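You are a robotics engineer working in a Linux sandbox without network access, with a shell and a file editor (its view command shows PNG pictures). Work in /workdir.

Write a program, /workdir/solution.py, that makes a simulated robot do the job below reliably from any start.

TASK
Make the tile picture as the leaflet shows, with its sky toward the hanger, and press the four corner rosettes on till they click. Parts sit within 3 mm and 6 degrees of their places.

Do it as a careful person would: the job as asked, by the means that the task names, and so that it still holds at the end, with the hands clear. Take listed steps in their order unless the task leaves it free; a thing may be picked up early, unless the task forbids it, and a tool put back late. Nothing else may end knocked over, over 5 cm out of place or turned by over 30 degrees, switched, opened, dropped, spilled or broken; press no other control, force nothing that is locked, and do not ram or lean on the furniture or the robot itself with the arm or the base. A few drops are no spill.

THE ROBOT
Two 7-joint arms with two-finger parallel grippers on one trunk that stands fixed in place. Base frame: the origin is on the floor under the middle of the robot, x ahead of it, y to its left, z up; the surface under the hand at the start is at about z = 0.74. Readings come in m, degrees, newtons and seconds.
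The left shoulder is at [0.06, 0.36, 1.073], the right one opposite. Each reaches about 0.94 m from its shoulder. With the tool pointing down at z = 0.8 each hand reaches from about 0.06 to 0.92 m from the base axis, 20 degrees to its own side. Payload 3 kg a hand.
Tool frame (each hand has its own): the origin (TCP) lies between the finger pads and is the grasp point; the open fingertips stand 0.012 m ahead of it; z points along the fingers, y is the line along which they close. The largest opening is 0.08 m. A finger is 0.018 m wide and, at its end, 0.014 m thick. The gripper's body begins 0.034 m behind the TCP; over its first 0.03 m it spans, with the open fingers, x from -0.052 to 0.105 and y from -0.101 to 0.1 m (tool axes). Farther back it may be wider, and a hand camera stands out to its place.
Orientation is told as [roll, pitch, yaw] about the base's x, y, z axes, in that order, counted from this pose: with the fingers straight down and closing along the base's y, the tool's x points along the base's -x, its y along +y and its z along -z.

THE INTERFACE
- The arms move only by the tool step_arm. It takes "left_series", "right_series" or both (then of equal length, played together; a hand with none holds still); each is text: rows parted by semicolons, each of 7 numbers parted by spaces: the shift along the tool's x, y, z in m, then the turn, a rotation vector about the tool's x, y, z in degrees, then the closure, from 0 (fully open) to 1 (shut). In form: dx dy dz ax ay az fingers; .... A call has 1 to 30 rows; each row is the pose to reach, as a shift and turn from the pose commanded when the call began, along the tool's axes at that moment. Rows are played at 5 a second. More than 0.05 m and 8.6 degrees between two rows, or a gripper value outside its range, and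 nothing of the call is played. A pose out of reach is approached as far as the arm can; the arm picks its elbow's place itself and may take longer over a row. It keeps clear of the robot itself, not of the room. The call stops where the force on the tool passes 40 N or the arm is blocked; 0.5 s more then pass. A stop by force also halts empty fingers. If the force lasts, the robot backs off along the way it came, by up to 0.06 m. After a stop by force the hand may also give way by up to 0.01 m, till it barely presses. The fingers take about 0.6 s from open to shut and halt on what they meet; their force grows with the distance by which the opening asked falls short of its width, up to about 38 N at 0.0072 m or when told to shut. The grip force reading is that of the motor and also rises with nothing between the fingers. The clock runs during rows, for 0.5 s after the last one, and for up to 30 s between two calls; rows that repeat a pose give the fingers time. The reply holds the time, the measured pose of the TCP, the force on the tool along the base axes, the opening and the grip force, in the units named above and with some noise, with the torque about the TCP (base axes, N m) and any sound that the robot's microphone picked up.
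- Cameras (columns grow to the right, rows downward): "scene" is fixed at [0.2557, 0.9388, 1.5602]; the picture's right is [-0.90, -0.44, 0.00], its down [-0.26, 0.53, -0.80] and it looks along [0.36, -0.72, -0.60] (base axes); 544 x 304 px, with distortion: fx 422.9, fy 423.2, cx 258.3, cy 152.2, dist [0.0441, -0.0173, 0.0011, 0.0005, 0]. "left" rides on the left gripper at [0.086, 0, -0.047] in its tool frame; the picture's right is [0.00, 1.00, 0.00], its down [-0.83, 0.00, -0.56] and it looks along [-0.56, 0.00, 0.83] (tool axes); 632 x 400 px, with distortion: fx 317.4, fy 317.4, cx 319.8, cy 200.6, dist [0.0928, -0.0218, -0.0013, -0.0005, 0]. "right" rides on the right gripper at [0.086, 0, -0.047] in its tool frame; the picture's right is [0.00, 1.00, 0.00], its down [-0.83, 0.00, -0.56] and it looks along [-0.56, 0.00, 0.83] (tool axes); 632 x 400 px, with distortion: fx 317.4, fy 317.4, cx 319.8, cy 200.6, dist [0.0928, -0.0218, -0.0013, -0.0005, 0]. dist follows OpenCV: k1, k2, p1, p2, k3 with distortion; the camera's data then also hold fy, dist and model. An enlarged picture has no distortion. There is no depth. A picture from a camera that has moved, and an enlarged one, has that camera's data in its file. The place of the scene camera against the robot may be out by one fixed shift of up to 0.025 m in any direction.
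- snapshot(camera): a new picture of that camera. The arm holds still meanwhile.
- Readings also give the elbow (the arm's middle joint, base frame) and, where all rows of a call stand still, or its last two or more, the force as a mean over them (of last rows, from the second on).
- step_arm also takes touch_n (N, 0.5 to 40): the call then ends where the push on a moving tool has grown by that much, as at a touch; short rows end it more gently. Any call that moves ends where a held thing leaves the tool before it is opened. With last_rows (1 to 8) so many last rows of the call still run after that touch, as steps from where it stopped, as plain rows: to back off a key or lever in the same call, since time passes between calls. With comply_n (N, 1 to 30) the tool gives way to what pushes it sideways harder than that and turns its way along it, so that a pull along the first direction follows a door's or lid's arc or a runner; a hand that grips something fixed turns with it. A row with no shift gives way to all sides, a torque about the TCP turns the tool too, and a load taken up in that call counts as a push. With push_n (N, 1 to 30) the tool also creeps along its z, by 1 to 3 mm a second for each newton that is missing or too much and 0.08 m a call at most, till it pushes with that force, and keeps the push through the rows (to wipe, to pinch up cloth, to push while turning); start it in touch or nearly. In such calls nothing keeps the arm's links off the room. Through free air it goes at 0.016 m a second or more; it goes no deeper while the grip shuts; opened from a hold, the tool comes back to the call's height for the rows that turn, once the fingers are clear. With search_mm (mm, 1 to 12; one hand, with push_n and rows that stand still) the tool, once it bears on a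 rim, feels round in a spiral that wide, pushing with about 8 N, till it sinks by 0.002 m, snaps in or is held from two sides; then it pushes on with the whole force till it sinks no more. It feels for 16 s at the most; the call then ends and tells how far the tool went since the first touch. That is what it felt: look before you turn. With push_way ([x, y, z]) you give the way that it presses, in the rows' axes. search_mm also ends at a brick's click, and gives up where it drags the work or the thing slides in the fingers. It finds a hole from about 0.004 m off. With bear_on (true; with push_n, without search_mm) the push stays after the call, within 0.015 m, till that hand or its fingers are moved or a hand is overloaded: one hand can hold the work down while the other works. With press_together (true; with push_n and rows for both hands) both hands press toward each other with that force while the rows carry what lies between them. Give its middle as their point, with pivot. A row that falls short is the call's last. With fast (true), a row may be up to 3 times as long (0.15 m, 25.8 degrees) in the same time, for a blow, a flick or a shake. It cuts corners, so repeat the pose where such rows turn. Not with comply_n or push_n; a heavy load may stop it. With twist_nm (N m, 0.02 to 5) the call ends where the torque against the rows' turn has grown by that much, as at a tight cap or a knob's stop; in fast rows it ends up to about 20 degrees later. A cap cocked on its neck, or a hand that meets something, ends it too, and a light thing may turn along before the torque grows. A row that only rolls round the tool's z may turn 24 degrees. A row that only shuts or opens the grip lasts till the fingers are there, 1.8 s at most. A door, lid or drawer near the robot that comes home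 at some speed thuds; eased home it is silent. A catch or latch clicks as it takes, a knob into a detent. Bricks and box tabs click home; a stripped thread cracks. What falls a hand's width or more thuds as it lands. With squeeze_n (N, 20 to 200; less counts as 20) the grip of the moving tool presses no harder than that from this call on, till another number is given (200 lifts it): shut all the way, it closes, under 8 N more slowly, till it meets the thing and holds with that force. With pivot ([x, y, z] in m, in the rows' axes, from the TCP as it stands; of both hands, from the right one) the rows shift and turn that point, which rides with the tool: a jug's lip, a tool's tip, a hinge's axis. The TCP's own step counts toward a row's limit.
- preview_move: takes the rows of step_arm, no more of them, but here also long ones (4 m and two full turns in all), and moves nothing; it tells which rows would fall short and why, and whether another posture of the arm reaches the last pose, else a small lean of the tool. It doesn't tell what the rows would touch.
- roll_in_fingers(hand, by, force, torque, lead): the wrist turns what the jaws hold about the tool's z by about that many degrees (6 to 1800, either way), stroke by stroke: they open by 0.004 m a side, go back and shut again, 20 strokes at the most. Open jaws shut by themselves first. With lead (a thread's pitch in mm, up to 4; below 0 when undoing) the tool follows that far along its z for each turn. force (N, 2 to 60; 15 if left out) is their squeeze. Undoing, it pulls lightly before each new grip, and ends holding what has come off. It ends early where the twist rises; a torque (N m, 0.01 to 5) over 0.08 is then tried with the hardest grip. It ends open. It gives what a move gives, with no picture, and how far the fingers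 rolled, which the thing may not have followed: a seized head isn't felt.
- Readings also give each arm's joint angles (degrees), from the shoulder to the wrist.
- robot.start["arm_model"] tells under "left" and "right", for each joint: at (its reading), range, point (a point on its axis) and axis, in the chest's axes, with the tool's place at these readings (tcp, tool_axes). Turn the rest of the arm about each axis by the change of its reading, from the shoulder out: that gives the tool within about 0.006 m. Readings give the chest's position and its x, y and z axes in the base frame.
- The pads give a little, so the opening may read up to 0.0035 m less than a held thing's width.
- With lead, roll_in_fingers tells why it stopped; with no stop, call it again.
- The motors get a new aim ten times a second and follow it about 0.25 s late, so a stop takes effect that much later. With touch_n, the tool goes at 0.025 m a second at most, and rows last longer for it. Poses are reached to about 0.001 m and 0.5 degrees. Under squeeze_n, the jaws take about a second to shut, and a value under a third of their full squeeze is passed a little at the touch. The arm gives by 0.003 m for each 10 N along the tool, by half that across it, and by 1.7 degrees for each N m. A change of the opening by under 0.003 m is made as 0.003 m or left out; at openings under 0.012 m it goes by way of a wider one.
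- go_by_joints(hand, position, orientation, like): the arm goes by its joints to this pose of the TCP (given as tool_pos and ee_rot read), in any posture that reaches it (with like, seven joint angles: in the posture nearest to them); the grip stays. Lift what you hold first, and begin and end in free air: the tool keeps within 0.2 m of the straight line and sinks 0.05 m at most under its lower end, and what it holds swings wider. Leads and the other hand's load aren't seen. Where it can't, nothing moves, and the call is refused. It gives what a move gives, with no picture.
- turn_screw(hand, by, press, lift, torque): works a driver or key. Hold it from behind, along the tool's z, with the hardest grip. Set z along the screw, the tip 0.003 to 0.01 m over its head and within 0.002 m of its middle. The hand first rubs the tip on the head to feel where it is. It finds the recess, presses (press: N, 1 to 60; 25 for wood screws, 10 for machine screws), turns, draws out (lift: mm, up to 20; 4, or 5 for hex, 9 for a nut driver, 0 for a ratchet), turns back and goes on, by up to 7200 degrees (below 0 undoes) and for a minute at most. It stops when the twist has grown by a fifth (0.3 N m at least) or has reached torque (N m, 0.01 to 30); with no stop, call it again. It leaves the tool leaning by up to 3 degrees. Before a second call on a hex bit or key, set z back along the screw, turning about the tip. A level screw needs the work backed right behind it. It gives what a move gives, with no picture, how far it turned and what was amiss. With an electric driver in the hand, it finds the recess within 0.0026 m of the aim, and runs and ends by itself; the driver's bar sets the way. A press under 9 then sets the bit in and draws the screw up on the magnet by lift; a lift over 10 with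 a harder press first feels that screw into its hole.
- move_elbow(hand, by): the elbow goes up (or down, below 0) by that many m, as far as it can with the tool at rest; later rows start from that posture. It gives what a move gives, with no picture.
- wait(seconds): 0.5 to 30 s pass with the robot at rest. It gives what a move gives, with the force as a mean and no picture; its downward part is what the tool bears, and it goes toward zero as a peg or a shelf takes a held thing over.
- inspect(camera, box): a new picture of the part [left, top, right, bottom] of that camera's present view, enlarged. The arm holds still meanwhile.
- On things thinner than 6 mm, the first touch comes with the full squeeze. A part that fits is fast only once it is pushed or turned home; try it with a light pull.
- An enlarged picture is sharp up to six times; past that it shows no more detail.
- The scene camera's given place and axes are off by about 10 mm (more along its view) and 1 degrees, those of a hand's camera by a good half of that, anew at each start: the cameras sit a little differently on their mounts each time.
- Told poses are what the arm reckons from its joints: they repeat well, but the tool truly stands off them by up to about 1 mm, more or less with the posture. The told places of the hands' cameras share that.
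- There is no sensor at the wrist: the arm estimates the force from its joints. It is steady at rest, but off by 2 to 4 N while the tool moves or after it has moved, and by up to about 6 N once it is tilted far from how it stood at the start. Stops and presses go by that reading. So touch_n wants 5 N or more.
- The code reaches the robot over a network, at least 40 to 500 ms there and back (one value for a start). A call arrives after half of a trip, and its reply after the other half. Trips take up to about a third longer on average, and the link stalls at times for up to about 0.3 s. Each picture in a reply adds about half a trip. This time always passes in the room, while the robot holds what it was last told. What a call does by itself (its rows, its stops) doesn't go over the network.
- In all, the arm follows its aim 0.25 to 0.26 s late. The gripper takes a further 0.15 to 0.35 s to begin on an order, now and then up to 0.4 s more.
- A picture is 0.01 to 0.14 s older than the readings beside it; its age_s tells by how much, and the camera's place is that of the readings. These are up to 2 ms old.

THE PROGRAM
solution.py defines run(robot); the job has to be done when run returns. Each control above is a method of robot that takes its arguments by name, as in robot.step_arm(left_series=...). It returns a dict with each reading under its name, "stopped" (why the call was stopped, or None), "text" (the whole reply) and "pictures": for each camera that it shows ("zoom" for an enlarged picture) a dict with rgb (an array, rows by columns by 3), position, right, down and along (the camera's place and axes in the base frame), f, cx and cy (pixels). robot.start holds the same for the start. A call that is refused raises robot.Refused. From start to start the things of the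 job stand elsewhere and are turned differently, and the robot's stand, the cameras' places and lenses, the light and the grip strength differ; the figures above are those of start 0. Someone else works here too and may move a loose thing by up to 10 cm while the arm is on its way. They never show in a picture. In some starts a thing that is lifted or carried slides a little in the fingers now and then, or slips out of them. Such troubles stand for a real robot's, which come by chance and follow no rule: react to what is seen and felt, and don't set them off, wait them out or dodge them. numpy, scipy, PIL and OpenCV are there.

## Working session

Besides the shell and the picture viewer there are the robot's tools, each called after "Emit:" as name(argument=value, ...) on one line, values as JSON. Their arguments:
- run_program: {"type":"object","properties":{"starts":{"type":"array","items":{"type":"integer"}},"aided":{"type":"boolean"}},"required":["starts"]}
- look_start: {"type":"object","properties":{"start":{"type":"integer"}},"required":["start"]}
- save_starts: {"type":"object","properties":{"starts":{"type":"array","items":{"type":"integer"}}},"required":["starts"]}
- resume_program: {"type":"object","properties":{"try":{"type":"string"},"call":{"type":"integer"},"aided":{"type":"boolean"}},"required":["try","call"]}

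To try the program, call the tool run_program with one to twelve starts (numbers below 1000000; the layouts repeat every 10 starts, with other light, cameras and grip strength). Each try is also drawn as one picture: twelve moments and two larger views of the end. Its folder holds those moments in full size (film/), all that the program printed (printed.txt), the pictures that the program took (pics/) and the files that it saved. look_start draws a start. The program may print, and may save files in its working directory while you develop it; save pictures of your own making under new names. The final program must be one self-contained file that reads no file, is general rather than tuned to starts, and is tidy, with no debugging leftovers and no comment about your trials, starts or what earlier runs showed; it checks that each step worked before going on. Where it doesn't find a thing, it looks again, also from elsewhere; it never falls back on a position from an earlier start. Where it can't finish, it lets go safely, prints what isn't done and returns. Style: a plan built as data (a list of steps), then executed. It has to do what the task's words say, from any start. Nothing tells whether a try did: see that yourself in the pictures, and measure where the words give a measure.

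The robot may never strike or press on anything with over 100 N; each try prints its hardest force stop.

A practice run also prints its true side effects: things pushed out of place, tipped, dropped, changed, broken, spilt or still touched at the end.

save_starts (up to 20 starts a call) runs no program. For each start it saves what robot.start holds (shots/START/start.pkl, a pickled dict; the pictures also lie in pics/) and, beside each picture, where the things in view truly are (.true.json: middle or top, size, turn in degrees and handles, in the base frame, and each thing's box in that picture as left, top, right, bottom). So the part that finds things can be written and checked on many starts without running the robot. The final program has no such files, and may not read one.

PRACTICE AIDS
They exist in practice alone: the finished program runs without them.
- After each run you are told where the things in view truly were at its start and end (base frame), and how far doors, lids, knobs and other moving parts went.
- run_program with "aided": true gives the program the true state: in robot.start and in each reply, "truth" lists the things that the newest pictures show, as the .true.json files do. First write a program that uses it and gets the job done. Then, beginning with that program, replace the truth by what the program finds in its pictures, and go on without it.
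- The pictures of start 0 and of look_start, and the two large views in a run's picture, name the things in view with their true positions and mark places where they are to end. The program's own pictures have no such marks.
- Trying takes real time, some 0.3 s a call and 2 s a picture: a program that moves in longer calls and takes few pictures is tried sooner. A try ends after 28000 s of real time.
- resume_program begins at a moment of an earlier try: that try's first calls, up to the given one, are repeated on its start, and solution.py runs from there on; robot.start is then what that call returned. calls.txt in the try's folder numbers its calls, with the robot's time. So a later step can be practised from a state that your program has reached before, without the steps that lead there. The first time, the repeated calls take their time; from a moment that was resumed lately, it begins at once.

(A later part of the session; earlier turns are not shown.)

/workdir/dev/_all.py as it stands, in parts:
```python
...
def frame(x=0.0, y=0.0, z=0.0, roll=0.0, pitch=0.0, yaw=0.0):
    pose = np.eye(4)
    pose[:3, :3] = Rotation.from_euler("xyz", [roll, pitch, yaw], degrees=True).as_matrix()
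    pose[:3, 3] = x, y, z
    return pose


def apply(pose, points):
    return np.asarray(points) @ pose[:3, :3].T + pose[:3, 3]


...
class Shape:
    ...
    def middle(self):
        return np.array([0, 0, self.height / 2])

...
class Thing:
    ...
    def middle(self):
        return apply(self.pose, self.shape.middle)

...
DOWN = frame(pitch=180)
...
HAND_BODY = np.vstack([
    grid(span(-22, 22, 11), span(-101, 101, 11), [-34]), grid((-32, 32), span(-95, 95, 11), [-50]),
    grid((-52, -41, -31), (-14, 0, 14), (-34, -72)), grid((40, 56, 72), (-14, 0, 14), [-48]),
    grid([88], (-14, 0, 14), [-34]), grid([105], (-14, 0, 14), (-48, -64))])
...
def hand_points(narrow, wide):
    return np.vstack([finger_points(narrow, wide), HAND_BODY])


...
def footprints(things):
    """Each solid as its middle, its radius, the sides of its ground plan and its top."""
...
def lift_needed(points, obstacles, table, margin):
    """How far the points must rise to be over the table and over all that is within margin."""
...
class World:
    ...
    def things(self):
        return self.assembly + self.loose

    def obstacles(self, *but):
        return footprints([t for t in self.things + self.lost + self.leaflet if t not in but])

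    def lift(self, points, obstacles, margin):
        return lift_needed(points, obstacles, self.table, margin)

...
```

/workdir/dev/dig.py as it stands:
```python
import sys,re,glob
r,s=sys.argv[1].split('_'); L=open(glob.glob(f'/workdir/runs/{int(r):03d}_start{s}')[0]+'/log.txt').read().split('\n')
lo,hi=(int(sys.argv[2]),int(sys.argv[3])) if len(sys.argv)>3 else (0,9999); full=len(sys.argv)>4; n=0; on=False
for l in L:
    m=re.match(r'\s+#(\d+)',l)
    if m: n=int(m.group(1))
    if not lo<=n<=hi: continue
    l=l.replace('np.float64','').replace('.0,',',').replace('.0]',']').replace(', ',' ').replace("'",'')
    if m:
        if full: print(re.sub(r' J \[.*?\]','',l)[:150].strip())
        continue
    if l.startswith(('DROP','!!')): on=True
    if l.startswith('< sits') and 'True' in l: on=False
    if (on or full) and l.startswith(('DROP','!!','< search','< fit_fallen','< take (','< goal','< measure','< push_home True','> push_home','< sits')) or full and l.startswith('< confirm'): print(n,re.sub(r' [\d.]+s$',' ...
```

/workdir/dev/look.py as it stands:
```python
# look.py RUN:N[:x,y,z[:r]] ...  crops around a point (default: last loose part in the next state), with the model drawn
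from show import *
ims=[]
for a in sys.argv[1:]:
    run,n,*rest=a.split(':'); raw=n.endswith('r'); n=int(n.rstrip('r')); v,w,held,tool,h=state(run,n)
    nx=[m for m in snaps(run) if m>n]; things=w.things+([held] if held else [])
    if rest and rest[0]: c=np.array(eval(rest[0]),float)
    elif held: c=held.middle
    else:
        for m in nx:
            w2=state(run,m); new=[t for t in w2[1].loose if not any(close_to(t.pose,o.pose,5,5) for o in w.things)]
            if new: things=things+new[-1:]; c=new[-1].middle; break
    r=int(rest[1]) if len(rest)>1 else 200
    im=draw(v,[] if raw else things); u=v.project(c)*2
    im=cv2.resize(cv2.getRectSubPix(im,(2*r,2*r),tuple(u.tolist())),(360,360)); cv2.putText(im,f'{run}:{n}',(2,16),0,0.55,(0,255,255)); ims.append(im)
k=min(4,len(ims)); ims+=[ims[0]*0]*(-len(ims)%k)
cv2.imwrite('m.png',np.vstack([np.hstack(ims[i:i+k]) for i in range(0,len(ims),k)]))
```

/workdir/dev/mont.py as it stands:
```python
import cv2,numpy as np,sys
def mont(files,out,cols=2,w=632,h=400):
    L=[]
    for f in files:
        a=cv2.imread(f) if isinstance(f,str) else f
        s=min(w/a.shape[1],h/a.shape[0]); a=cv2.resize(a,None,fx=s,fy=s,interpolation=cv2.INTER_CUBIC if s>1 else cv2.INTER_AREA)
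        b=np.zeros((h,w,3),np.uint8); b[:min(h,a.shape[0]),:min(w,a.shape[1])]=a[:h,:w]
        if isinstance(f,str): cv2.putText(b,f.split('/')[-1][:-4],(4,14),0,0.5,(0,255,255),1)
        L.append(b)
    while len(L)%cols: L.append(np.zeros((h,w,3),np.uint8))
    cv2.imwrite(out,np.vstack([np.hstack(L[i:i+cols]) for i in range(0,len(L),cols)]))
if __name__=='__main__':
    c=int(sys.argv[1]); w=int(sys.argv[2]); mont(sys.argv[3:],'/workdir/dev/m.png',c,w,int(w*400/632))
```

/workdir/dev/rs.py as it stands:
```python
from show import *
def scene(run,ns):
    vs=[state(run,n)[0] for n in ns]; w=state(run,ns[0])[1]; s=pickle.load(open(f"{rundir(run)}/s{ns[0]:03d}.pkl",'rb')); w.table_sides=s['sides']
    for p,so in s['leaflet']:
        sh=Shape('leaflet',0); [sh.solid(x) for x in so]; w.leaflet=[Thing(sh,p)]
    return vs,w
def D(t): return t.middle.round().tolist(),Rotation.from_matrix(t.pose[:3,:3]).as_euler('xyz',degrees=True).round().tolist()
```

View /workdir/dev/m.png

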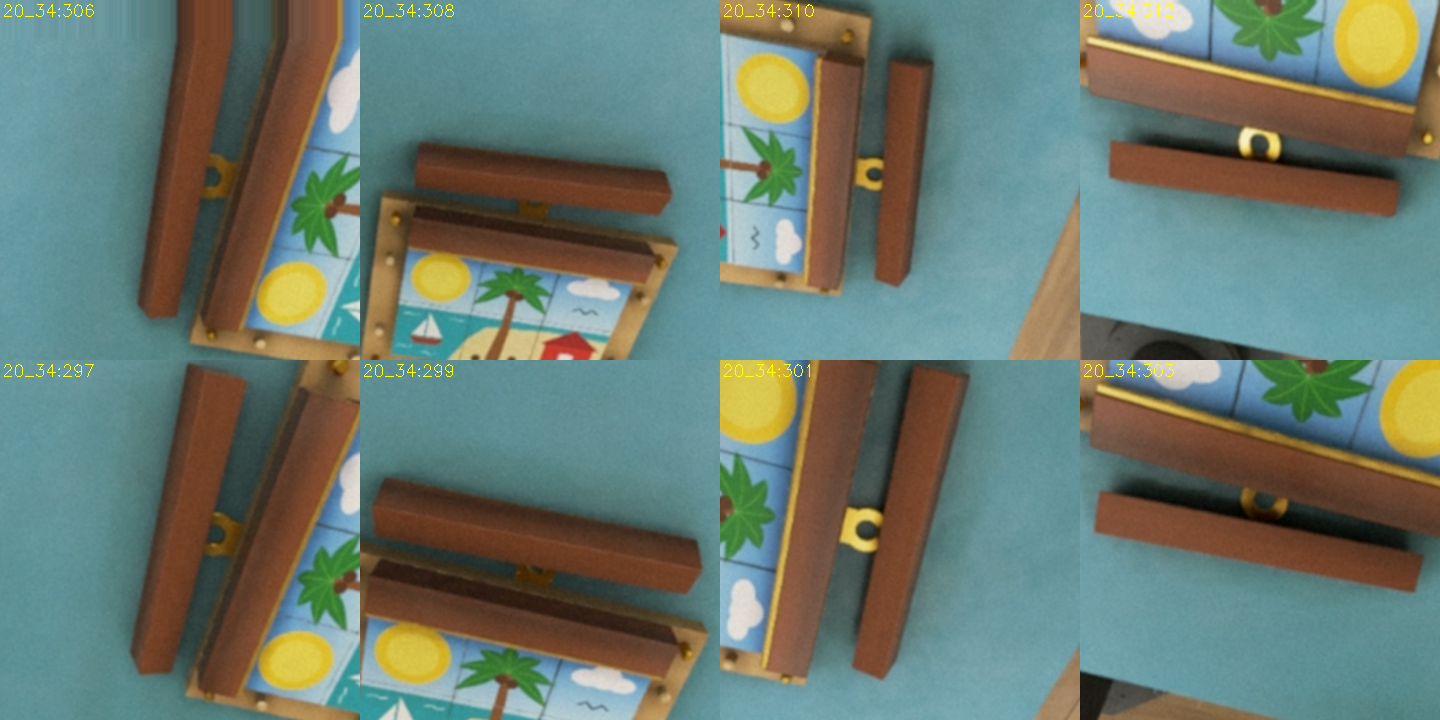

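```bash
cd /workdir/dev; export OMP_NUM_THREADS=1 OPENBLAS_NUM_THREADS=1; cat > e6.py <<'E'
from rs import *
vs,w=scene('20_34',[333])
for t in w.things: print(t.shape.name,D(t))
for p in ([630.2,-115.3,791.6,21,40.4,110.3],[626.7,-115.5,789.9,14.4,41.4,105.7]):
    tool=frame(*p)@DOWN
    pts=apply(tool,hand_points(24,24)); i=np.argsort(pts[:,2])[:1]
    b=apply(tool,HAND_BODY); j=np.argsort(b[:,2])[:4]
    print('lowest',pts[i].round(),'body',b[j].round(),HAND_BODY[j].round(), w.lift(pts,w.obstacles(),1))
E
python3 e6.py; grep -n "#33[3-6] " ../runs/020_start34/log.txt | cut -c1-260; python3 show.py 20_34 333 ; python3 -c "
import cv2; im=cv2.imread('m.png'); cv2.imwrite('m.png',cv2.resize(im,None,fx=0.6,fy=0.6,interpolation=cv2.INTER_AREA))"; ls ../runs/020_start34/ | grep -v pkl
```

```text
board ([721.0, -173.0, 746.0], [0.0, -0.0, 93.0])
sun tile ([699.0, -223.0, 755.0], [0.0, -0.0, 93.0])
palm tile ([696.0, -175.0, 756.0], [0.0, -0.0, 94.0])
cloud tile ([693.0, -127.0, 756.0], [0.0, -0.0, 93.0])
boat tile ([747.0, -220.0, 755.0], [0.0, -0.0, 93.0])
trunk tile ([744.0, -173.0, 756.0], [0.0, -0.0, 93.0])
hut tile ([742.0, -125.0, 756.0], [0.0, -0.0, 93.0])
long rail ([662.0, -176.0, 762.0], [0.0, -0.0, 93.0])
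short rail ([783.0, -508.0, 749.0], [0.0, 0.0, -158.0])
short rail ([854.0, -398.0, 747.0], [0.0, 0.0, 168.0])
rosette ([890.0, -104.0, 753.0], [0.0, -0.0, -126.0])
rosette ([912.0, 142.0, 753.0], [-0.0, 0.0, 68.0])
rosette ([626.0, 183.0, 754.0], [0.0, 0.0, 80.0])
rosette ([653.0, 260.0, 754.0], [0.0, 0.0, 53.0])
long rail ([624.0, -182.0, 752.0], [72.0, 0.0, -84.0])
lowest [[ 652. -116.  772.]] body [[725. -65. 774.]
 [715. -66. 777.]
 [634. -53. 778.]
 [705. -68. 780.]] [[ -22. -101.  -34.]
 [ -22.  -90.  -34.]
 [ -52.  -14.  -34.]
 [ -22.  -80.  -34.]] -0.6156777050675828
lowest [[ 650. -116.  772.]] body [[632. -53. 778.]
 [618. -55. 780.]
 [723. -66. 781.]
 [605. -56. 783.]] [[ -52.  -14.  -34.]
 [ -52.    0.  -34.]
 [ -22. -101.  -34.]
 [ -52.   14.  -34.]] -0.8883906175808534
502:   #333 snapshot {'camera': 'right'}
516:   #334 920.2 r 14  [636.8, -114.8, 815.6] [22.9, 39.6, 111.6] F [1.2, 0.7, 0.1] gap 23.7 J [25, 53, 9, 76, -36, 88, -55] 
517:   #335 921.6 r 4  [630.2, -115.3, 791.6] [21.0, 40.4, 110.3] F [0.0, -3.8, 30.6] gap 22.4 J [26, 54, 8, 78, -37, 84, -52] 
518:   #336 923.0 r 13 {'touch_n': 10} [630.9, -115.4, 791.8] [19.6, 40.9, 109.3] F [0.1, 1.1, 4.5] gap 23.4 J [26, 54, 8, 79, -38, 84, -51] ['stops so far: 1, the hardest at 44 N', 'stopped in row 4 (right hand): the force on the tool passed its limit at 44 N
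calls.txt
film
film.png
log.txt
pics
printed.txt
solution.py
```

```bash
cd /workdir/dev; for s in 36 39 30; do echo == $s; python3 dig.py 20_$s | grep -v "fit_fallen\|measure\|sits" | cut -c1-135; done
```

```text
== 36
35 DROP long rail row 8 of 15 [634.4 -353 788 179.8 -0.3 -150.2]
36 !! TROUBLE set_down the long rail left the fingers
63 < search [([614.8 -248.9 739.4 -0.2 0.1 21.7] tilt 0)]
69 < take (board right [85.4 44.1 26.4 0 -0 180] 35 tool [766.7 -195.7 766.4 0.1 0 42.7])
81 < take (sun tile left [0 -0 15.3 0 -0.1 -90] 47.1 tool [685.9 337.2 755.1 -0 -0 -61.6])
81 < goal ([665 112 739.8 -0 0 0] tilt 0 tool [665 112 755.1 0 -0.1 -90])
94 < take (sun tile right [-0 -12.9 15.2 0 -0 90] 47.1 tool [665.4 99.3 754.6 -0.1 -0 90])
173 DROP trunk tile row 10 of 10 [667.1 -58.1 795.6 -179.9 0.3 -65]
174 !! TROUBLE seat the trunk tile left the fingers
193 < search [([664 -58.2 750.5 0 -0 -154.7] tilt 0)]
254 DROP short rail row 9 of 23 [675.4 -162.7 804.4 179.8 -0.5 -109.1]
255 !! TROUBLE seat the short rail left the fingers
273 < search [([646 -209 739.4 0.4 0 -126.8] tilt 0)]
299 DROP short rail row 12 of 17 [601.6 -113.5 803 -179.8 -0.1 115.1]
300 !! TROUBLE seat the short rail left the fingers
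345 < search []
359 !! TROUBLE take the fingers did not get hold of the short rail
405 < search [([544.1 -148.4 739.2 -0.3 0 -52.9] tilt 0)]
415 !! TROUBLE take the fingers did not get hold of the short rail
460 < search [([543 -149.3 739.3 0.1 0 127.1] tilt 0)]
475 !! TROUBLE take the fingers did not get hold of the short rail
520 < search [([541.6 -150.3 739.9 0.1 -0 127.2] tilt 0)]
538 !! TROUBLE take the fingers did not get hold of the short rail
583 < search [([540.8 -150.9 739.5 0.1 -0 126.9] tilt 0)]
598 !! TROUBLE take the fingers did not get hold of the short rail
643 < search [([540.1 -152.6 757.9 179.8 0 126.6] tilt 180)]
657 !! TROUBLE set_down the short rail is set down and has to be looked at
676 < search [([607.1 -270.9 788.7 96.4 89.9 -162] tilt 90)]
700 DROP short rail row 12 of 13 [601.8 -114.1 800.5 -179.8 0.2 114.9]
701 !! TROUBLE seat the short rail left the fingers
745 < search []
771 !! TROUBLE take the fingers did not get hold of the short rail
816 < search [([547.2 -138.1 739 -0.1 -0 -58.9] tilt 0)]
826 !! TROUBLE take the fingers did not get hold of the short rail
872 < search [([546.3 -138.9 739.5 0.2 -0.1 121] tilt 0)]
889 !! TROUBLE take the fingers did not get hold of the short rail
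925 < search [([545 -140 758.1 180 -0 121.2] tilt 180)]
939 !! TROUBLE set_down the short rail is set down and has to be looked at
958 < search [([598.1 -282.3 788.6 54.4 89.9 -165.2] tilt 90)]
== 39
72 !! TROUBLE set_down the palm tile left the fingers
90 < search [([758.8 495.3 740.2 -0.1 0.1 135.4] tilt 0)]
232 DROP long rail row 9 of 13 [652.4 -78.4 801.5 -179.6 -0.2 -74.4]
233 !! TROUBLE seat the long rail left the fingers
271 < search [([679.8 -134.8 761 -0 -0 120.4] tilt 0)]
278 DROP long rail row 3 of 8 [657.4 -87.4 801.6 -179.8 0 -72.2]
279 !! TROUBLE seat the long rail left the fingers
307 < search [([677.9 -130.9 761.2 -0.1 -0 119.3] tilt 0)]
360 DROP short rail row 14 of 17 [729.9 -141.8 803.2 179.8 0.5 -163.9]
361 !! TROUBLE seat the short rail left the fingers
379 < search [([753 -231.6 740.1 0.2 0.1 -155.3] tilt 0)]
388 DROP short rail row 10 of 13 [730.2 -141.3 802.3 -179.9 0.3 -163.7]
389 !! TROUBLE seat the short rail left the fingers
434 < search [([746.2 -212.3 758.5 179.8 -0 -146.7] tilt 180)]
447 !! TROUBLE set_down the short rail is set down and has to be looked at
493 < search [([740 -216.7 739.7 -0.4 0 -0.1] tilt 0)]
502 !! TROUBLE take the fingers did not get hold of the short rail
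521 < search [([740.1 -225.6 740.2 -0.4 0 -0.2] tilt 0)]
531 !! TROUBLE take the fingers did not get hold of the short rail
576 < search [([740 -226 758.5 -179.8 0.1 179.5] tilt 180)]
584 !! TROUBLE set_down the short rail left the fingers
631 < search [([739.2 -226.6 758.4 -179.8 0.1 179.7] tilt 180)]
639 !! TROUBLE set_down the short rail left the fingers
686 < search [([737.6 -221.9 758.4 -179.8 -0 176.2] tilt 180)]
699 !! TROUBLE set_down the short rail is set down and has to be looked at
717 < search [([689.3 -225.1 789.1 8.8 -89.7 118.3] tilt 90)]
== 30
78 DROP palm tile row 16 of 21 [675 -63.4 795.2 -179.7 0.2 103]
79 !! TROUBLE seat the palm tile left the fingers
97 < search [([676.7 35.1 747.9 0.5 19 101.8] tilt 19)]
133 DROP boat tile row 8 of 9 [679.9 82.3 781.2 180 -0.2 90]
134 !! TROUBLE set_down the boat tile left the fingers
152 < search [([678.6 83.9 740.1 -0 0.1 179.8] tilt 0)]
341 DROP rosette row 12 of 15 [742.6 14.2 813 -179.8 -0.2 -141.1]
342 !! TROUBLE seat the rosette left the fingers
360 < search [([736 60 771.8 179.9 0.1 99] tilt 180)]
375 !! TROUBLE set_down the rosette is set down and has to be looked at
393 < search [([753.3 108.7 749.6 -0.2 -75.1 59.3] tilt 75)]
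403 !! TROUBLE take the fingers did not get hold of the rosette
421 < search [([753.2 108.7 749.7 75 -0.1 -30.8] tilt 75)]
431 !! TROUBLE take the fingers did not get hold of the rosette
449 < search [([753.2 108.7 749.5 75 -0 -30.9] tilt 75)]
465 !! TROUBLE set_down the rosette is set down and has to be looked at
483 < search [([753.4 111.5 739.5 -0.1 0.1 -33.9] tilt 0)]
495 DROP rosette row 12 of 18 [741.6 13.8 813.6 -180 0.2 -111.1]
496 !! TROUBLE seat the rosette left the fingers
514 < search [([741.9 78.6 771.3 -166.6 13.2 116] tilt 161)]
529 !! TROUBLE set_down the rosette is set down and has to be looked at
548 < search [([744.4 78.8 771.5 166.6 13 -63.7] tilt 161)]
558 DROP rosette row 8 of 23 [737.4 82.2 779.2 -176.9 -2.8 -167.4]
559 !! TROUBLE set_down the rosette left the fingers
577 < search [([672.9 68.7 753.7 86.4 -46.5 103.4] tilt 88)]
590 !! TROUBLE set_down the rosette is set down and has to be looked at
608 < search [([681.8 71.7 739.6 -0 0 0.5] tilt 0)]
```

```bash
cd /workdir/dev; f(){ python3 dig.py $@ full | grep -v "sits\|confirm board\|snapshot" | sed 's/\[stops so far[^]]*\]*//' | cut -c1-150; echo; }; f 20_39 579 584; f 20_39 634 639; f 20_39 689 699; f 20_30 396 403; f 20_30 425 431; f 20_30 453 465
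```

```text
#579 1789.1 r 9  [734.9 -227.2 812.6] [0 41.9 179.5] F [1.2 -2.6 -0.1] gap 41.0
#580 1790.5 r 4  [735.1 -227.3 772] [0.1 41.9 179.5] F [0.4 -1.9 0.8] gap 41.0
#581 1792.4 r 7 {touch_n: 10} [734.6 -228 757.6] [0.1 41.9 179.5] F [0.8 -0.8 0] gap 41.0
#582 1794.0 r 3  [734.6 -228 757.6] [0.1 41.9 179.5] F [0.9 -0.7 0.1] gap 22.4
582 < take (short rail right [5.4 -1.5 0.9 -180 -41.9 -0] 22.4 tool [734.6 -228 757.6 0.1 41.9 179.5])
582 < goal ([717.4 -226.5 788.3 146.7 -90 0] tilt 90 tool [719.1 -225.7 793.6 -0 -48.1 -33.3])
#583 1795.7 r 20  [734.5 -227.5 808.5] [0.4 41.8 179.4] F [2.2 -0.8 0] gap 0.0 [stopped in row 5 (right hand): the held thing left the tool; the co
#584 1797.3 r 3  [734.6 -227.6 808.6] [0.4 41.8 179.4] F [2.3 -1 -0.1] gap 27.0
584 !! TROUBLE set_down the short rail left the fingers

#634 2006.7 r 9  [734.6 -227.8 812.7] [0.1 42 180] F [0 -1.9 1.6] gap 40.7
#635 2008.0 r 4  [734.3 -228.4 772] [0.2 42 180] F [-0.7 0.5 -0.1] gap 40.7
#636 2010.0 r 7 {touch_n: 10} [735.2 -228.6 757.8] [0.2 42 180] F [-0.2 -0.3 0.3] gap 40.7
#637 2011.5 r 3  [735.2 -228.6 757.8] [0.2 42 180] F [-0.2 -0.3 0.2] gap 22.4
637 < take (short rail right [3.9 -1.6 0.6 180 -41.9 0] 22.4 tool [735.2 -228.6 757.8 0.2 42 180])
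637 < goal ([738.2 -240.3 788.3 -101.3 -90 0] tilt 90 tool [736.8 -239.5 792.2 0 -48.1 78.7])
#638 2013.1 r 20  [734.8 -228.3 805.7] [0.1 42 180] F [1.1 -1.6 -0.2] gap 0.0 [stopped in row 4 (right hand): the held thing left the tool; the com
#639 2014.7 r 3  [734.8 -228.1 805.8] [0.2 42 -180] F [0.8 -1.3 -0.1] gap 27.0
639 !! TROUBLE set_down the short rail left the fingers

#689 2245.1 r 9  [733.9 -223.2 812.9] [0 41.9 176.2] F [1.3 -1 0.1] gap 40.7
#690 2246.4 r 4  [732.9 -223.4 772.3] [0.5 42.2 176.5] F [0.5 -1.5 0.6] gap 40.7
#691 2248.4 r 7 {touch_n: 10} [733.2 -222.8 757.2] [0.5 42.2 176.6] F [-0.2 -1.8 0.4] gap 40.7
#692 2249.9 r 3  [733.3 -222.9 757.2] [0.5 42.2 176.6] F [-0.1 -1.8 0.3] gap 22.4
692 < take (short rail right [4.3 -1.6 1.2 180 -42 -0] 22.4 tool [733.3 -222.9 757.2 0.5 42.2 176.6])
692 < goal ([689.3 -224.5 788.3 129.2 -90 0] tilt 90 tool [691.3 -224.4 792.5 0 -48 -50.8])
#693 2254.9 r 20  [714.2 -223.7 811.9] [0.4 1 73.3] F [-0.3 -0.2 -0.5] gap 22.4
#694 2259.4 r 20  [690.9 -224.2 817.7] [0.1 -48 -50.5] F [0.4 -0.2 -0.3] gap 22.4
695 < measure_hold (True [1.39 0.64 0.82 0.03 -0 -0.01] 0.83)
#696 2260.8 r 3  [691 -225 814.3] [0.1 -48 -51] F [0.1 -0.6 0.3] gap 22.4
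#697 2263.9 r 13 {touch_n: 8} [691.4 -225.4 793.6] [0.1 -48 -51] F [0.4 -1 3.2] gap 22.4
#698 2265.3 r 3  [691.4 -225.2 792.7] [0.1 -48 -51] F [0.3 -0.8 1.1] gap 32.7
#699 2266.7 r 4  [690.9 -225.2 837.9] [0.1 -47.9 -51] F [0.6 -2.2 -0.3] gap 32.7
699 !! TROUBLE set_down the short rail is set down and has to be looked at

#396 923.8 r 17  [708 -77.2 896.1] [0 11.8 0] F [1.2 0.5 -1.9] gap 80.1
397 > push_home (bottom right rosette [[92.6 -25.8 -4.2] -39.4 74.9])
#398 932.4 r 17  [620.5 -530.2 1030] [0.2 0.2 0.3] F [1.1 1 -0.6] gap 80.1
#399 937.0 l 20  [739.5 85.6 816] [0 39 -121.1] F [0.5 -0.9 0.9] gap 45.9
#400 938.2 l 3  [739.7 85.9 784.6] [0.1 39 -121] F [1 -2.3 2.1] gap 45.9
#401 940.7 l 10 {touch_n: 10} [740.2 85 768.1] [0.4 38.5 -121] F [1.1 -1.2 0.2] gap 45.9 ["stopped in row 10 (left hand): the force on the tool cha
#402 941.8 l 3  [739.7 86 768.6] [0 38.7 -120.8] F [0.5 -0.7 2.3] gap 45.9
#403 943.2 l 4  [739.3 85.6 815.7] [-0.5 39.2 -121.1] F [-0.1 -1.6 -1.2] gap 45.9
403 !! TROUBLE take the fingers did not get hold of the rosette

425 > push_home (bottom right rosette [[92.7 -26.1 -4.3] -39.6 74.8])
#426 1018.9 r 17  [619.9 -530.7 1030.4] [0.3 0.1 0.3] F [-0.8 -0.3 -1.1] gap 80.1
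#427 1023.5 l 20  [738.8 85.5 816.3] [-0.1 39 -120.9] F [-1 -0.6 1] gap 45.9
#428 1024.7 l 3  [739.4 85.4 784.9] [-0.1 39 -120.8] F [-0.8 -2 2.3] gap 45.9
#429 1027.3 l 10 {touch_n: 10} [739.7 84.7 767.8] [-0.1 38.4 -121.1] F [-1.8 0.5 1.4] gap 45.9 ["stopped in row 10 (left hand): the force on the to
#430 1028.5 l 3  [739.7 84.7 767.9] [-0.1 38.5 -121.1] F [-1.6 0.2 1.5] gap 45.9
#431 1029.9 l 4  [738.5 86 815.6] [0.4 39.6 -120.3] F [0.4 -0.7 0.9] gap 45.9
431 !! TROUBLE take the fingers did not get hold of the rosette

453 > push_home (bottom right rosette [[92.7 -25.9 -4.2] -39.7 74.9])
#454 1110.7 r 17  [620.7 -530 1029.9] [-0.2 0.3 0.2] F [0.5 0.6 -1.1] gap 80.1
#455 1115.0 l 19  [725.4 94.3 819.3] [15.9 23.3 -110.5] F [-1 0.6 2.3] gap 45.9
#456 1116.2 l 3  [732.7 90.2 786.3] [15.5 23.2 -110.9] F [0.5 -0.8 2.1] gap 45.9
#457 1118.8 l 10 {touch_n: 10} [738.2 88 764.2] [15.6 23.2 -110.9] F [0.2 -0.3 3.5] gap 45.9
#458 1120.3 l 3  [738.2 88.1 764.2] [15.6 23.2 -110.9] F [0.5 -0.5 3.6] gap 26.9
458 < take (rosette left [-2 7.6 28.3 0 -50.5 -75] 26.9 tool [738.2 88.1 764.2 15.6 23.2 -110.9])
458 < goal ([752.2 112.8 741.9 11.6 3.1 60] tilt 12 tool [750.5 113.2 771.2 0 -38.5 -15.3])
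#459 1125.4 l 20  [750.1 112.2 796.3] [0.6 -36.8 -18.2] F [-0.5 0 1.1] gap 26.9
#460 1126.3 l 2  [750.1 112.9 796] [-0.1 -38.3 -15] F [-0.5 0.6 1.2] gap 26.9
461 < measure_hold (True [1.81 -0.86 -0.56 0.01 -0 -0.65] 0.86)
#462 1127.7 l 3  [751.6 113.9 791.9] [0.3 -38.7 -15.8] F [-1.3 0.4 2] gap 26.9
#463 1130.9 l 13 {touch_n: 8} [753 113.8 772.2] [0.3 -38.8 -15.8] F [-1.1 1.6 6.1] gap 26.9
#464 1132.5 l 3  [752.2 113.7 770.5] [0.4 -38.3 -16.2] F [1.1 -0.4 2.9] gap 37.0
#465 1133.8 l 4  [751.9 114 815] [0.4 -38.2 -16.2] F [-0.1 -0.4 -0.1] gap 37.0
465 !! TROUBLE set_down the rosette is set down and has to be looked at
```

```bash
cd /workdir/dev; export OMP_NUM_THREADS=1 OPENBLAS_NUM_THREADS=1; cat > e6.py <<'E'
from rs import *
vs,w=scene('20_30',[397])
for t in w.things[7:]: print(t.shape.name,D(t))
tool=frame(740.2,85,768.1,0.4,38.5,-121)@DOWN
hp=hand_points(46,46); pts=apply(tool,hp)
for t in w.things:
    for m in (1,4,8):
        l=lift_needed(pts,footprints([t]),-np.inf,m)
        if l>-12: print(t.shape.name,t.middle.round(),m,round(l,1))
print('table',w.table-pts[:,2].min())
b=apply(tool,HAND_BODY); j=np.argsort(b[:,2])[:5]; print(b[j].round(),HAND_BODY[j])
E
python3 e6.py; grep "#401 " ../runs/020_start30/log.txt | cut -c1-330; python3 look.py 20_30:387:753,108,750:200 20_30:389:753,108,750:200 20_30:391:753,108,750:200 20_30:393:753,108,750:200
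```

```text
long rail ([638.0, -87.0, 762.0], [-0.0, -0.0, 99.0])
long rail ([754.0, -69.0, 762.0], [0.0, 0.0, -82.0])
short rail ([708.0, -161.0, 762.0], [-0.0, 0.0, -171.0])
short rail ([684.0, 5.0, 763.0], [0.0, -0.0, 9.0])
rosette ([650.0, -169.0, 767.0], [0.0, 0.0, -81.0])
rosette ([626.0, -5.0, 767.0], [-0.0, -0.0, 97.0])
rosette ([767.0, -152.0, 767.0], [0.0, 0.0, -82.0])
rosette ([746.0, 97.0, 753.0], [-0.0, -75.0, 59.0])
board [696. -78. 747.] 8 -8.8
short rail [684.   5. 763.] 8 9.3
table -14.766020764571977
[[696.  39. 762.]
 [708.  32. 762.]
 [720.  25. 762.]
 [701.  47. 769.]
 [713.  39. 769.]] [[-52. -14. -34.]
 [-52.   0. -34.]
 [-52.  14. -34.]
 [-41. -14. -34.]
 [-41.   0. -34.]]
   #401 940.7 l 10 {'touch_n': 10} [740.2, 85.0, 768.1] [0.4, 38.5, -121.0] F [1.1, -1.2, 0.2] gap 45.9 J [18, 60, 15, 73, -62, 62, -55] ["stopped in row 10 (left hand): the force on the tool changed by as much as was asked; the commanded pose now lies on the row's line, as far along as the tool got"]
```

View /workdir/dev/m.png

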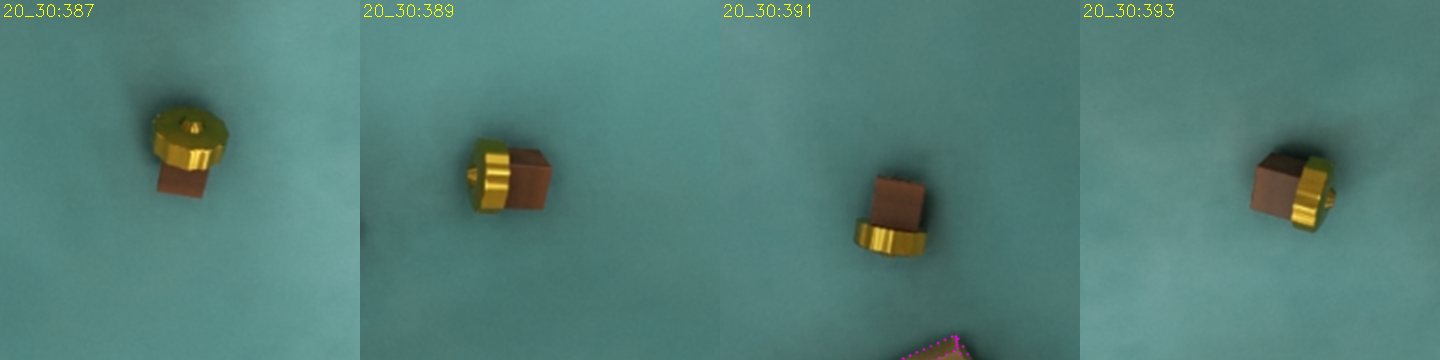

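```bash
cd /workdir/dev; for s in 37 32; do echo == $s; python3 dig.py 20_$s | grep -v "fit_fallen\|sits\|take (\|goal" | cut -c1-135 | head -50; done; echo == 34; python3 dig.py 20_34 680 2000 | grep -v "fit_fallen\|sits\|goal" | cut -c1-135
```

```text
== 37
41 !! TROUBLE set_down the long rail is set down and has to be looked at
59 < search [([743 -350.7 738.5 0.2 -0 60.5] tilt 0)]
77 < measure_hold (True [0.13 0.09 -0.72 0.07 -0.05 -0.3] 0.73)
92 DROP palm tile row 5 of 10 [596.3 180.9 778.9 -179.9 0.3 119]
93 !! TROUBLE set_down the palm tile left the fingers
111 < search [([635.5 243.7 739.6 0 -0.1 23.3] tilt 0)]
151 DROP cloud tile row 5 of 9 [590.2 186.8 779.1 180 -0.1 179.9]
152 !! TROUBLE set_down the cloud tile left the fingers
170 < search [([577.9 244.4 739.6 0.1 0 169.4] tilt 0)]
177 !! TROUBLE take the cloud tile is not where it was
195 < search [([589 331.5 739.6 0.1 0.1 169.4] tilt 0)]
206 DROP cloud tile row 9 of 11 [590.2 186.2 779.6 180 -0.1 179.8]
207 !! TROUBLE set_down the cloud tile left the fingers
225 < search [([589.3 213.2 739.8 0 0 178.2] tilt 0)]
254 DROP boat tile row 12 of 14 [673.4 -212.1 793.4 -179.9 -0.2 130.3]
255 !! TROUBLE seat the boat tile left the fingers
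273 < search [([674.4 -208.7 754.1 13.5 -0.4 42.5] tilt 14)]
305 !! TROUBLE take the trunk tile is not where it was
323 < search [([607.6 175.9 739.6 -0 0.1 -120.1] tilt 0)]
335 !! TROUBLE seat the trunk tile left the fingers
353 < search [([620 137.7 739.5 0.1 0.1 -147.6] tilt 0)]
363 DROP trunk tile row 10 of 30 [653.9 17.5 789.4 179.9 -0.1 -122.9]
364 !! TROUBLE seat the trunk tile left the fingers
381 < search [([643.9 54.5 739.6 -0.1 0.1 167.3] tilt 0)]
502 !! TROUBLE advance the bottom rail has to be taken anew
602 !! TROUBLE advance the top left rosette has to be taken anew
== 32
73 !! TROUBLE take the palm tile is not where it was
90 < search [([756.2 67.6 739.8 0.1 0 -89.9] tilt 0)]
213 DROP long rail row 13 of 16 [802.1 -194 804.4 179.7 0.1 -78.3]
214 !! TROUBLE seat the long rail left the fingers
232 < search [([796.9 -255.2 760.5 0.3 -0.1 -82.6] tilt 0)]
300 DROP rosette row 12 of 18 [786.6 -112.8 815.6 179.6 0.1 -108.5]
301 !! TROUBLE seat the rosette left the fingers
319 < search [([764.7 -79.9 739.5 0.1 -0 98.3] tilt 0)]
328 DROP rosette row 8 of 12 [787.4 -112 813.7 -179.7 0.3 -108.4]
329 !! TROUBLE seat the rosette left the fingers
347 < search [([823.8 -105.8 770.8 166.4 -13.1 108.8] tilt 161)]
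356 DROP rosette row 12 of 14 [755.7 -52.8 782.6 179.9 -6.4 120]
357 !! TROUBLE set_down the rosette left the fingers
375 < search [([747.1 -44.3 771.1 166.5 -13.3 9.1] tilt 161)]
388 !! TROUBLE set_down the rosette is set down and has to be looked at
406 < search [([743.4 -56.8 770.8 166.6 13.1 -93.2] tilt 161)]
422 !! TROUBLE set_down the rosette is set down and has to be looked at
440 < search [([692.5 -48.1 749.4 74.9 -0 59.5] tilt 75)]
447 DROP rosette row 4 of 16 [706.6 -57 791.4 179.8 1.7 -30.4]
448 !! TROUBLE set_down the rosette left the fingers
495 < search [([780.3 -92.9 749.4 -0.2 -75 -2.8] tilt 75)]
497 !! TROUBLE advance there is no way to take the rosette
516 < search [([780.3 -92.9 749.2 -75.1 0.1 87.1] tilt 75)]
518 !! TROUBLE advance there is no way to take the rosette
537 < search [([780.1 -92.9 749.1 -0.2 -75 -2.7] tilt 75)]
539 !! TROUBLE advance there is no way to take the rosette
587 < search [([780.6 -92.8 749.2 -0.1 -75.2 -2.6] tilt 75)]
591 !! TROUBLE advance there is no way to take the rosette
629 < search [([780.4 -92.9 749.1 75.1 -0 -92.7] tilt 75)]
633 !! TROUBLE advance there is no way to take the rosette
680 < search [([780.2 -92.9 749 75 -0 -92.7] tilt 75)]
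684 !! TROUBLE advance there is no way to take the rosette
702 < search [([780.2 -92.9 749.2 75.1 -0.1 -93] tilt 75)]
704 !! TROUBLE advance there is no way to take the rosette
752 < search [([780.2 -92.8 749.2 75.1 -0.1 -92.8] tilt 75)]
756 !! TROUBLE advance there is no way to take the rosette
== 34
738 !! TROUBLE advance the right rail has to be taken anew
756 DROP short rail row 12 of 12 [722 -90.5 801.2 179.7 0 -176.7]
757 !! TROUBLE seat the short rail left the fingers
775 < search [([720.2 -89.8 751.5 0 -0.1 3.7] tilt 0)]
```

```bash
cd /workdir/dev; f(){ python3 dig.py $@ full | grep -v "sits\|snapshot" | sed 's/\[stops so far[^]]*\]*//; s/ F \[/F[/; s/ gap.*//' | cut -c1-140; echo; }; f 20_37 32 41; f 20_37 468 498 | head -24; f 20_37 566 598 | head -24;  f 20_34 700 738 | head -24
```

```text
32 < confirm long rail True [0.65 0.55] [601.4 -243.8 738.7 -0 0 75]
#33 108.2 r 4  [603.3 -244.6 773.3] [0 0.1 74.9]F[1.1 -0.8 0]
#34 110.3 r 8 {touch_n: 10} [602.8 -243.5 758.2] [0 0 74.9]F[1 -0.1 -0.2]
#35 112.1 r 3  [602.8 -243.5 758] [0 0 74.9]F[1.2 -0.1 -0.2]
35 < take (long rail right [0.7 -1.6 19.3 -0 -0 -0] 22.4 tool [602.8 -243.5 758 0 -0 74.9])
35 < goal ([725 -380.8 739 0 0 60] tilt 0 tool [726.7 -381 758.3 0 -0 60])
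#36 115.8 r 15  [727 -381 783.6] [0.1 -0.2 60]F[2.1 0.5 -0.8]
37 < measure_hold (False [0 0 0 0 0 -0] 0.35)
#38 117.1 r 3  [726 -381.1 778.2] [0.1 -0.2 60]F[0.7 -0.6 -0.5]
#39 120.3 r 13 {touch_n: 8} [726.8 -381 758.4] [0.1 -0.1 59.9]F[1.6 -0.8 1.3]
#40 121.9 r 3  [726.7 -381.2 757.3] [0.1 -0.1 59.9]F[1.4 -0.9 0.6]
#41 123.3 r 4  [726.7 -381.1 802.9] [0 -0.1 59.9]F[1.7 -0.5 0.1]
41 !! TROUBLE set_down the long rail is set down and has to be looked at

#468 1138.2 r 20  [734.2 -232.7 798.4] [-0.3 0 64.6]F[-0.2 1.2 1.1]
#469 1139.8 r 5  [732.3 -205.5 800] [-0.1 0.3 40.1]F[1.2 0.3 1.1]
470 < measure_hold (True [0 0.09 0.64 -0.02 0.01 0.23] 0.83)
470 < confirm board True [0.91 0.52] [695.5 -162 738.5 0 0.1 40.1]
#471 1141.7 r 3  [734.2 -207.1 795.5] [-0.2 0.2 40.1]F[0 -0.7 -1.2]
#472 1143.9 r 8 {touch_n: 9} [733.8 -207.3 784.3] [0.2 -0.1 40.1]F[0.2 1 -0.4]
#473 1145.1 r 3  [733.3 -205.8 784.2] [0.2 -0.1 40.1]F[1.1 0.6 -1.9]
#474 1147.5 r 9 {push_n: 8 comply_n: 2.2666666666666666 push_way: [-0.0009251301414787732 -0.0009907532666571677 0.9999990812706708]} [733.6
#475 1148.7 r 3  [732.8 -206.7 795.7] [0.2 -0.1 40.1]F[0.7 -0.7 -1.3]
#476 1150.1 r 4  [732.2 -204.7 800.6] [-0.1 0.3 40.6]F[1.6 0.3 0]
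477 < measure_hold (True [0 0.07 0.55 -0.04 0.01 0.21] 0.85)
477 < confirm board True [0.92 0.51] [695.4 -162 738.7 -0 0.1 40.1]
#478 1152.0 r 3  [733.7 -207.1 795.2] [-0.1 0.3 40.6]F[-0.2 -1.3 0.7]
#479 1154.1 r 8 {touch_n: 9} [733.1 -206.9 784] [-0.1 0.3 40.6]F[1.8 -0.4 0.6]
#480 1155.3 r 3  [732.4 -205.5 784.1] [-0.1 0.3 40.6]F[1.7 -0.5 0.7]
#481 1157.7 r 9 {push_n: 8 comply_n: 2.2666666666666666 push_way: [-0.0030954298893878904 0.0010637689192377594 0.9999946433403963]} [732.8 
#482 1158.9 r 3  [732.1 -205.1 796.3] [-0.1 0.3 40.6]F[1.2 -1.1 -0.9]
#483 1160.3 r 4  [733 -206.2 800.5] [-0.1 0.3 40.1]F[0.6 -1 -0.4]
484 < measure_hold (True [0 0.1 0.81 -0.06 0.01 0.13] 0.84)
484 < confirm board True [0.91 0.52] [695.4 -161.8 738.5 -0 0.1 40.1]
#485 1162.4 r 3  [735.1 -208 795.6] [-0.1 0.3 40.1]F[1.8 0.6 -0.7]
#486 1164.5 r 8 {touch_n: 9} [734.6 -207.9 784] [-0.1 0.3 40.1]F[1.7 0.1 0.4]
#487 1165.7 r 3  [733.9 -206.8 783.8] [-0.1 0.3 40.1]F[1.8 -0.5 -0.1]
#488 1168.1 r 9 {push_n: 8 comply_n: 2.2666666666666666 push_way: [-0.002885803232551424 0.0012691971809706641 0.9999950306267623]} [734.3 -
#566 1314.7 l 8 {touch_n: 10} [682.5 350.2 771.9] [-0.2 -0.1 -64]F[-3.8 1.2 -1.1]
#567 1316.3 l 3  [682.4 350.2 771.8] [-0.2 -0.1 -64]F[-3.8 1.3 -1.1]
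567 < take (rosette left [-0 -0.3 32.4 0 -0 -90] 27.599999999999998 tool [682.4 350.2 771.8 -0.2 -0.1 -64])
#568 1320.9 l 20  [596.4 -153.4 812.1] [0.2 0.3 -137.3]F[-1.5 2.1 -0.6]
#569 1322.5 l 5  [593.2 -169.8 809.4] [0.3 0.1 -139.9]F[-3.6 3 0.6]
570 < measure_hold (True [0.32 -0.32 -0.83 -0.03 -0.02 0.14] 0.78)
570 < confirm board True [0.83 0] [695 -164 740.2 -0 0.3 39.9]
#571 1324.5 l 3  [590 -172.6 806] [-0.1 -0.1 -139.9]F[-2.4 1.3 -1.3]
#572 1326.5 l 7 {touch_n: 9} [589.3 -172.6 796.7] [-0.1 -0.1 -139.9]F[-0.8 2.4 0.6]
#573 1328.0 l 5  [593.2 -172.6 796.6] [-0.2 -0.2 -139.9]F[-4.9 2.6 0.6]
#574 1330.4 l 9 {push_n: 8 comply_n: 2.2666666666666666 push_way: [0.004565771247794353 0.001371960194224768 0.999988635664495]} [593.2 -172
#575 1331.6 l 3  [592.8 -172.2 807.7] [-0.8 0 -140.4]F[-4.1 2.2 1.3]
#576 1333.0 l 4  [594.1 -172.8 811.9] [-0.6 -0.5 -139.9]F[-2.6 -0.2 1.1]
577 < measure_hold (True [0.31 -0.33 -0.83 -0.05 -0.04 0.23] 0.81)
577 < confirm board True [0.83 0] [695 -164.2 740.1 -0.1 0.1 39.9]
#578 1334.8 l 3  [589.7 -172.6 806.6] [-0.2 -0.2 -139.9]F[-3.2 1.8 0.5]
#579 1336.8 l 7 {touch_n: 9} [589.4 -172.1 796.8] [-0.1 -0.2 -139.9]F[-2.5 1.7 0.8]
#580 1338.4 l 5  [592.7 -173.1 796.6] [-0.3 -0.2 -139.9]F[-3.9 3.3 1.2]
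#581 1340.8 l 9 {push_n: 8 comply_n: 2.2666666666666666 push_way: [0.0023407604685324267 0.0003947270708790033 0.9999971825115151]} [593.1 -
#582 1342.0 l 3  [593.4 -171.6 807.6] [-1.1 -0.1 -139.3]F[-2.3 1.6 1]
#583 1343.4 l 4  [593.2 -174.1 810.6] [0.3 -0.1 -139.7]F[-4.3 0.8 0.9]
584 < measure_hold (True [0.29 -0.33 -0.81 -0.07 -0.07 0.11] 0.77)
584 < confirm board True [0.82 0] [695 -164 740 -0.2 0.2 39.9]
#585 1345.1 l 3  [590.6 -173.2 806.1] [0.3 -0.1 -139.7]F[-2.9 1.7 0.8]
700 < confirm short rail True [0.82 0.84] [854.9 -398.8 739.2 0 -0.1 167.3]
#701 2363.0 r 4  [843.8 -394.1 774.3] [-0.2 -0.1 167.4]F[1 0.2 2]
#702 2365.0 r 7 {touch_n: 10} [843.5 -395 760.5] [-0.2 -0.1 167.4]F[0.8 0.8 1.9]
#703 2366.6 r 3  [843.5 -395.1 760.7] [0.1 -0.2 167.1]F[1.2 0.3 1.3]
703 < take (short rail right [12 -1.6 21.5 0 -0 0] 22.4 tool [843.5 -395.1 760.7 0.1 -0.2 167.1])
#704 2371.3 r 20  [769 -189.8 803] [-0.1 0 56.9]F[1.6 0.5 0.7]
#705 2374.3 r 12  [734.1 -89.7 799.5] [-0.4 0 3.2]F[0.4 -0.2 1.8]
706 < measure_hold (True [-1.36 1.33 0.65 0.05 0.01 -0.18] 0.83)
706 < confirm board True [0.77 0.49] [726.2 -172.1 738.5 0.3 -0 93.1]
#707 2377.1 r 3  [732.8 -89.5 794.5] [0 0.4 2.7]F[1 0.2 1.6]
#708 2379.3 r 8 {touch_n: 9} [733 -89.1 783.3] [0 0.4 2.7]F[1.2 0.1 1.5]
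#709 2380.6 r 3  [733.2 -90.8 783.3] [0 0.4 2.7]F[1.5 -0.1 1.6]
#710 2383.0 r 9 {push_n: 8 comply_n: 2.2666666666666666 push_way: [-0.0056986955032460014 -0.0007775304042262443 0.9999834600212303]} [732.8
#711 2384.2 r 3  [732.4 -91 796.7] [-0.1 0 2.8]F[1.2 0.2 1]
#712 2385.6 r 4  [732.9 -91 800.8] [0.3 0.4 3.3]F[-0.2 0.5 1]
713 < measure_hold (True [-1.31 1.36 0.7 0.11 0.02 -0.1] 0.83)
713 < confirm board True [0.73 0.49] [726.4 -172.3 738.5 0.3 0.1 93]
#714 2388.1 r 3  [732.3 -90.1 795.7] [0.3 0.4 2.8]F[0.4 -0.7 1.5]
#715 2390.3 r 8 {touch_n: 9} [732.5 -89.9 783.7] [0.3 0.4 2.8]F[0.4 0.5 2.5]
#716 2391.5 r 3  [732.9 -91.3 783.9] [0.3 0.4 2.8]F[1.2 -0.3 1.1]
#717 2393.9 r 9 {push_n: 8 comply_n: 2.2666666666666666 push_way: [-0.005160991818490998 -0.0022805679343986225 0.9999840814599732]} [731.5 
#718 2395.3 r 3  [731.6 -91.2 798.3] [-0.1 -0.2 2.8]F[0.9 0.3 0]
#719 2396.7 r 4  [732.3 -91.9 798.1] [-0.1 0.5 2.7]F[-0.3 0 0.8]
720 < measure_hold (True [-1.3 1.35 0.81 0.15 0.01 -0.01] 0.85)
```

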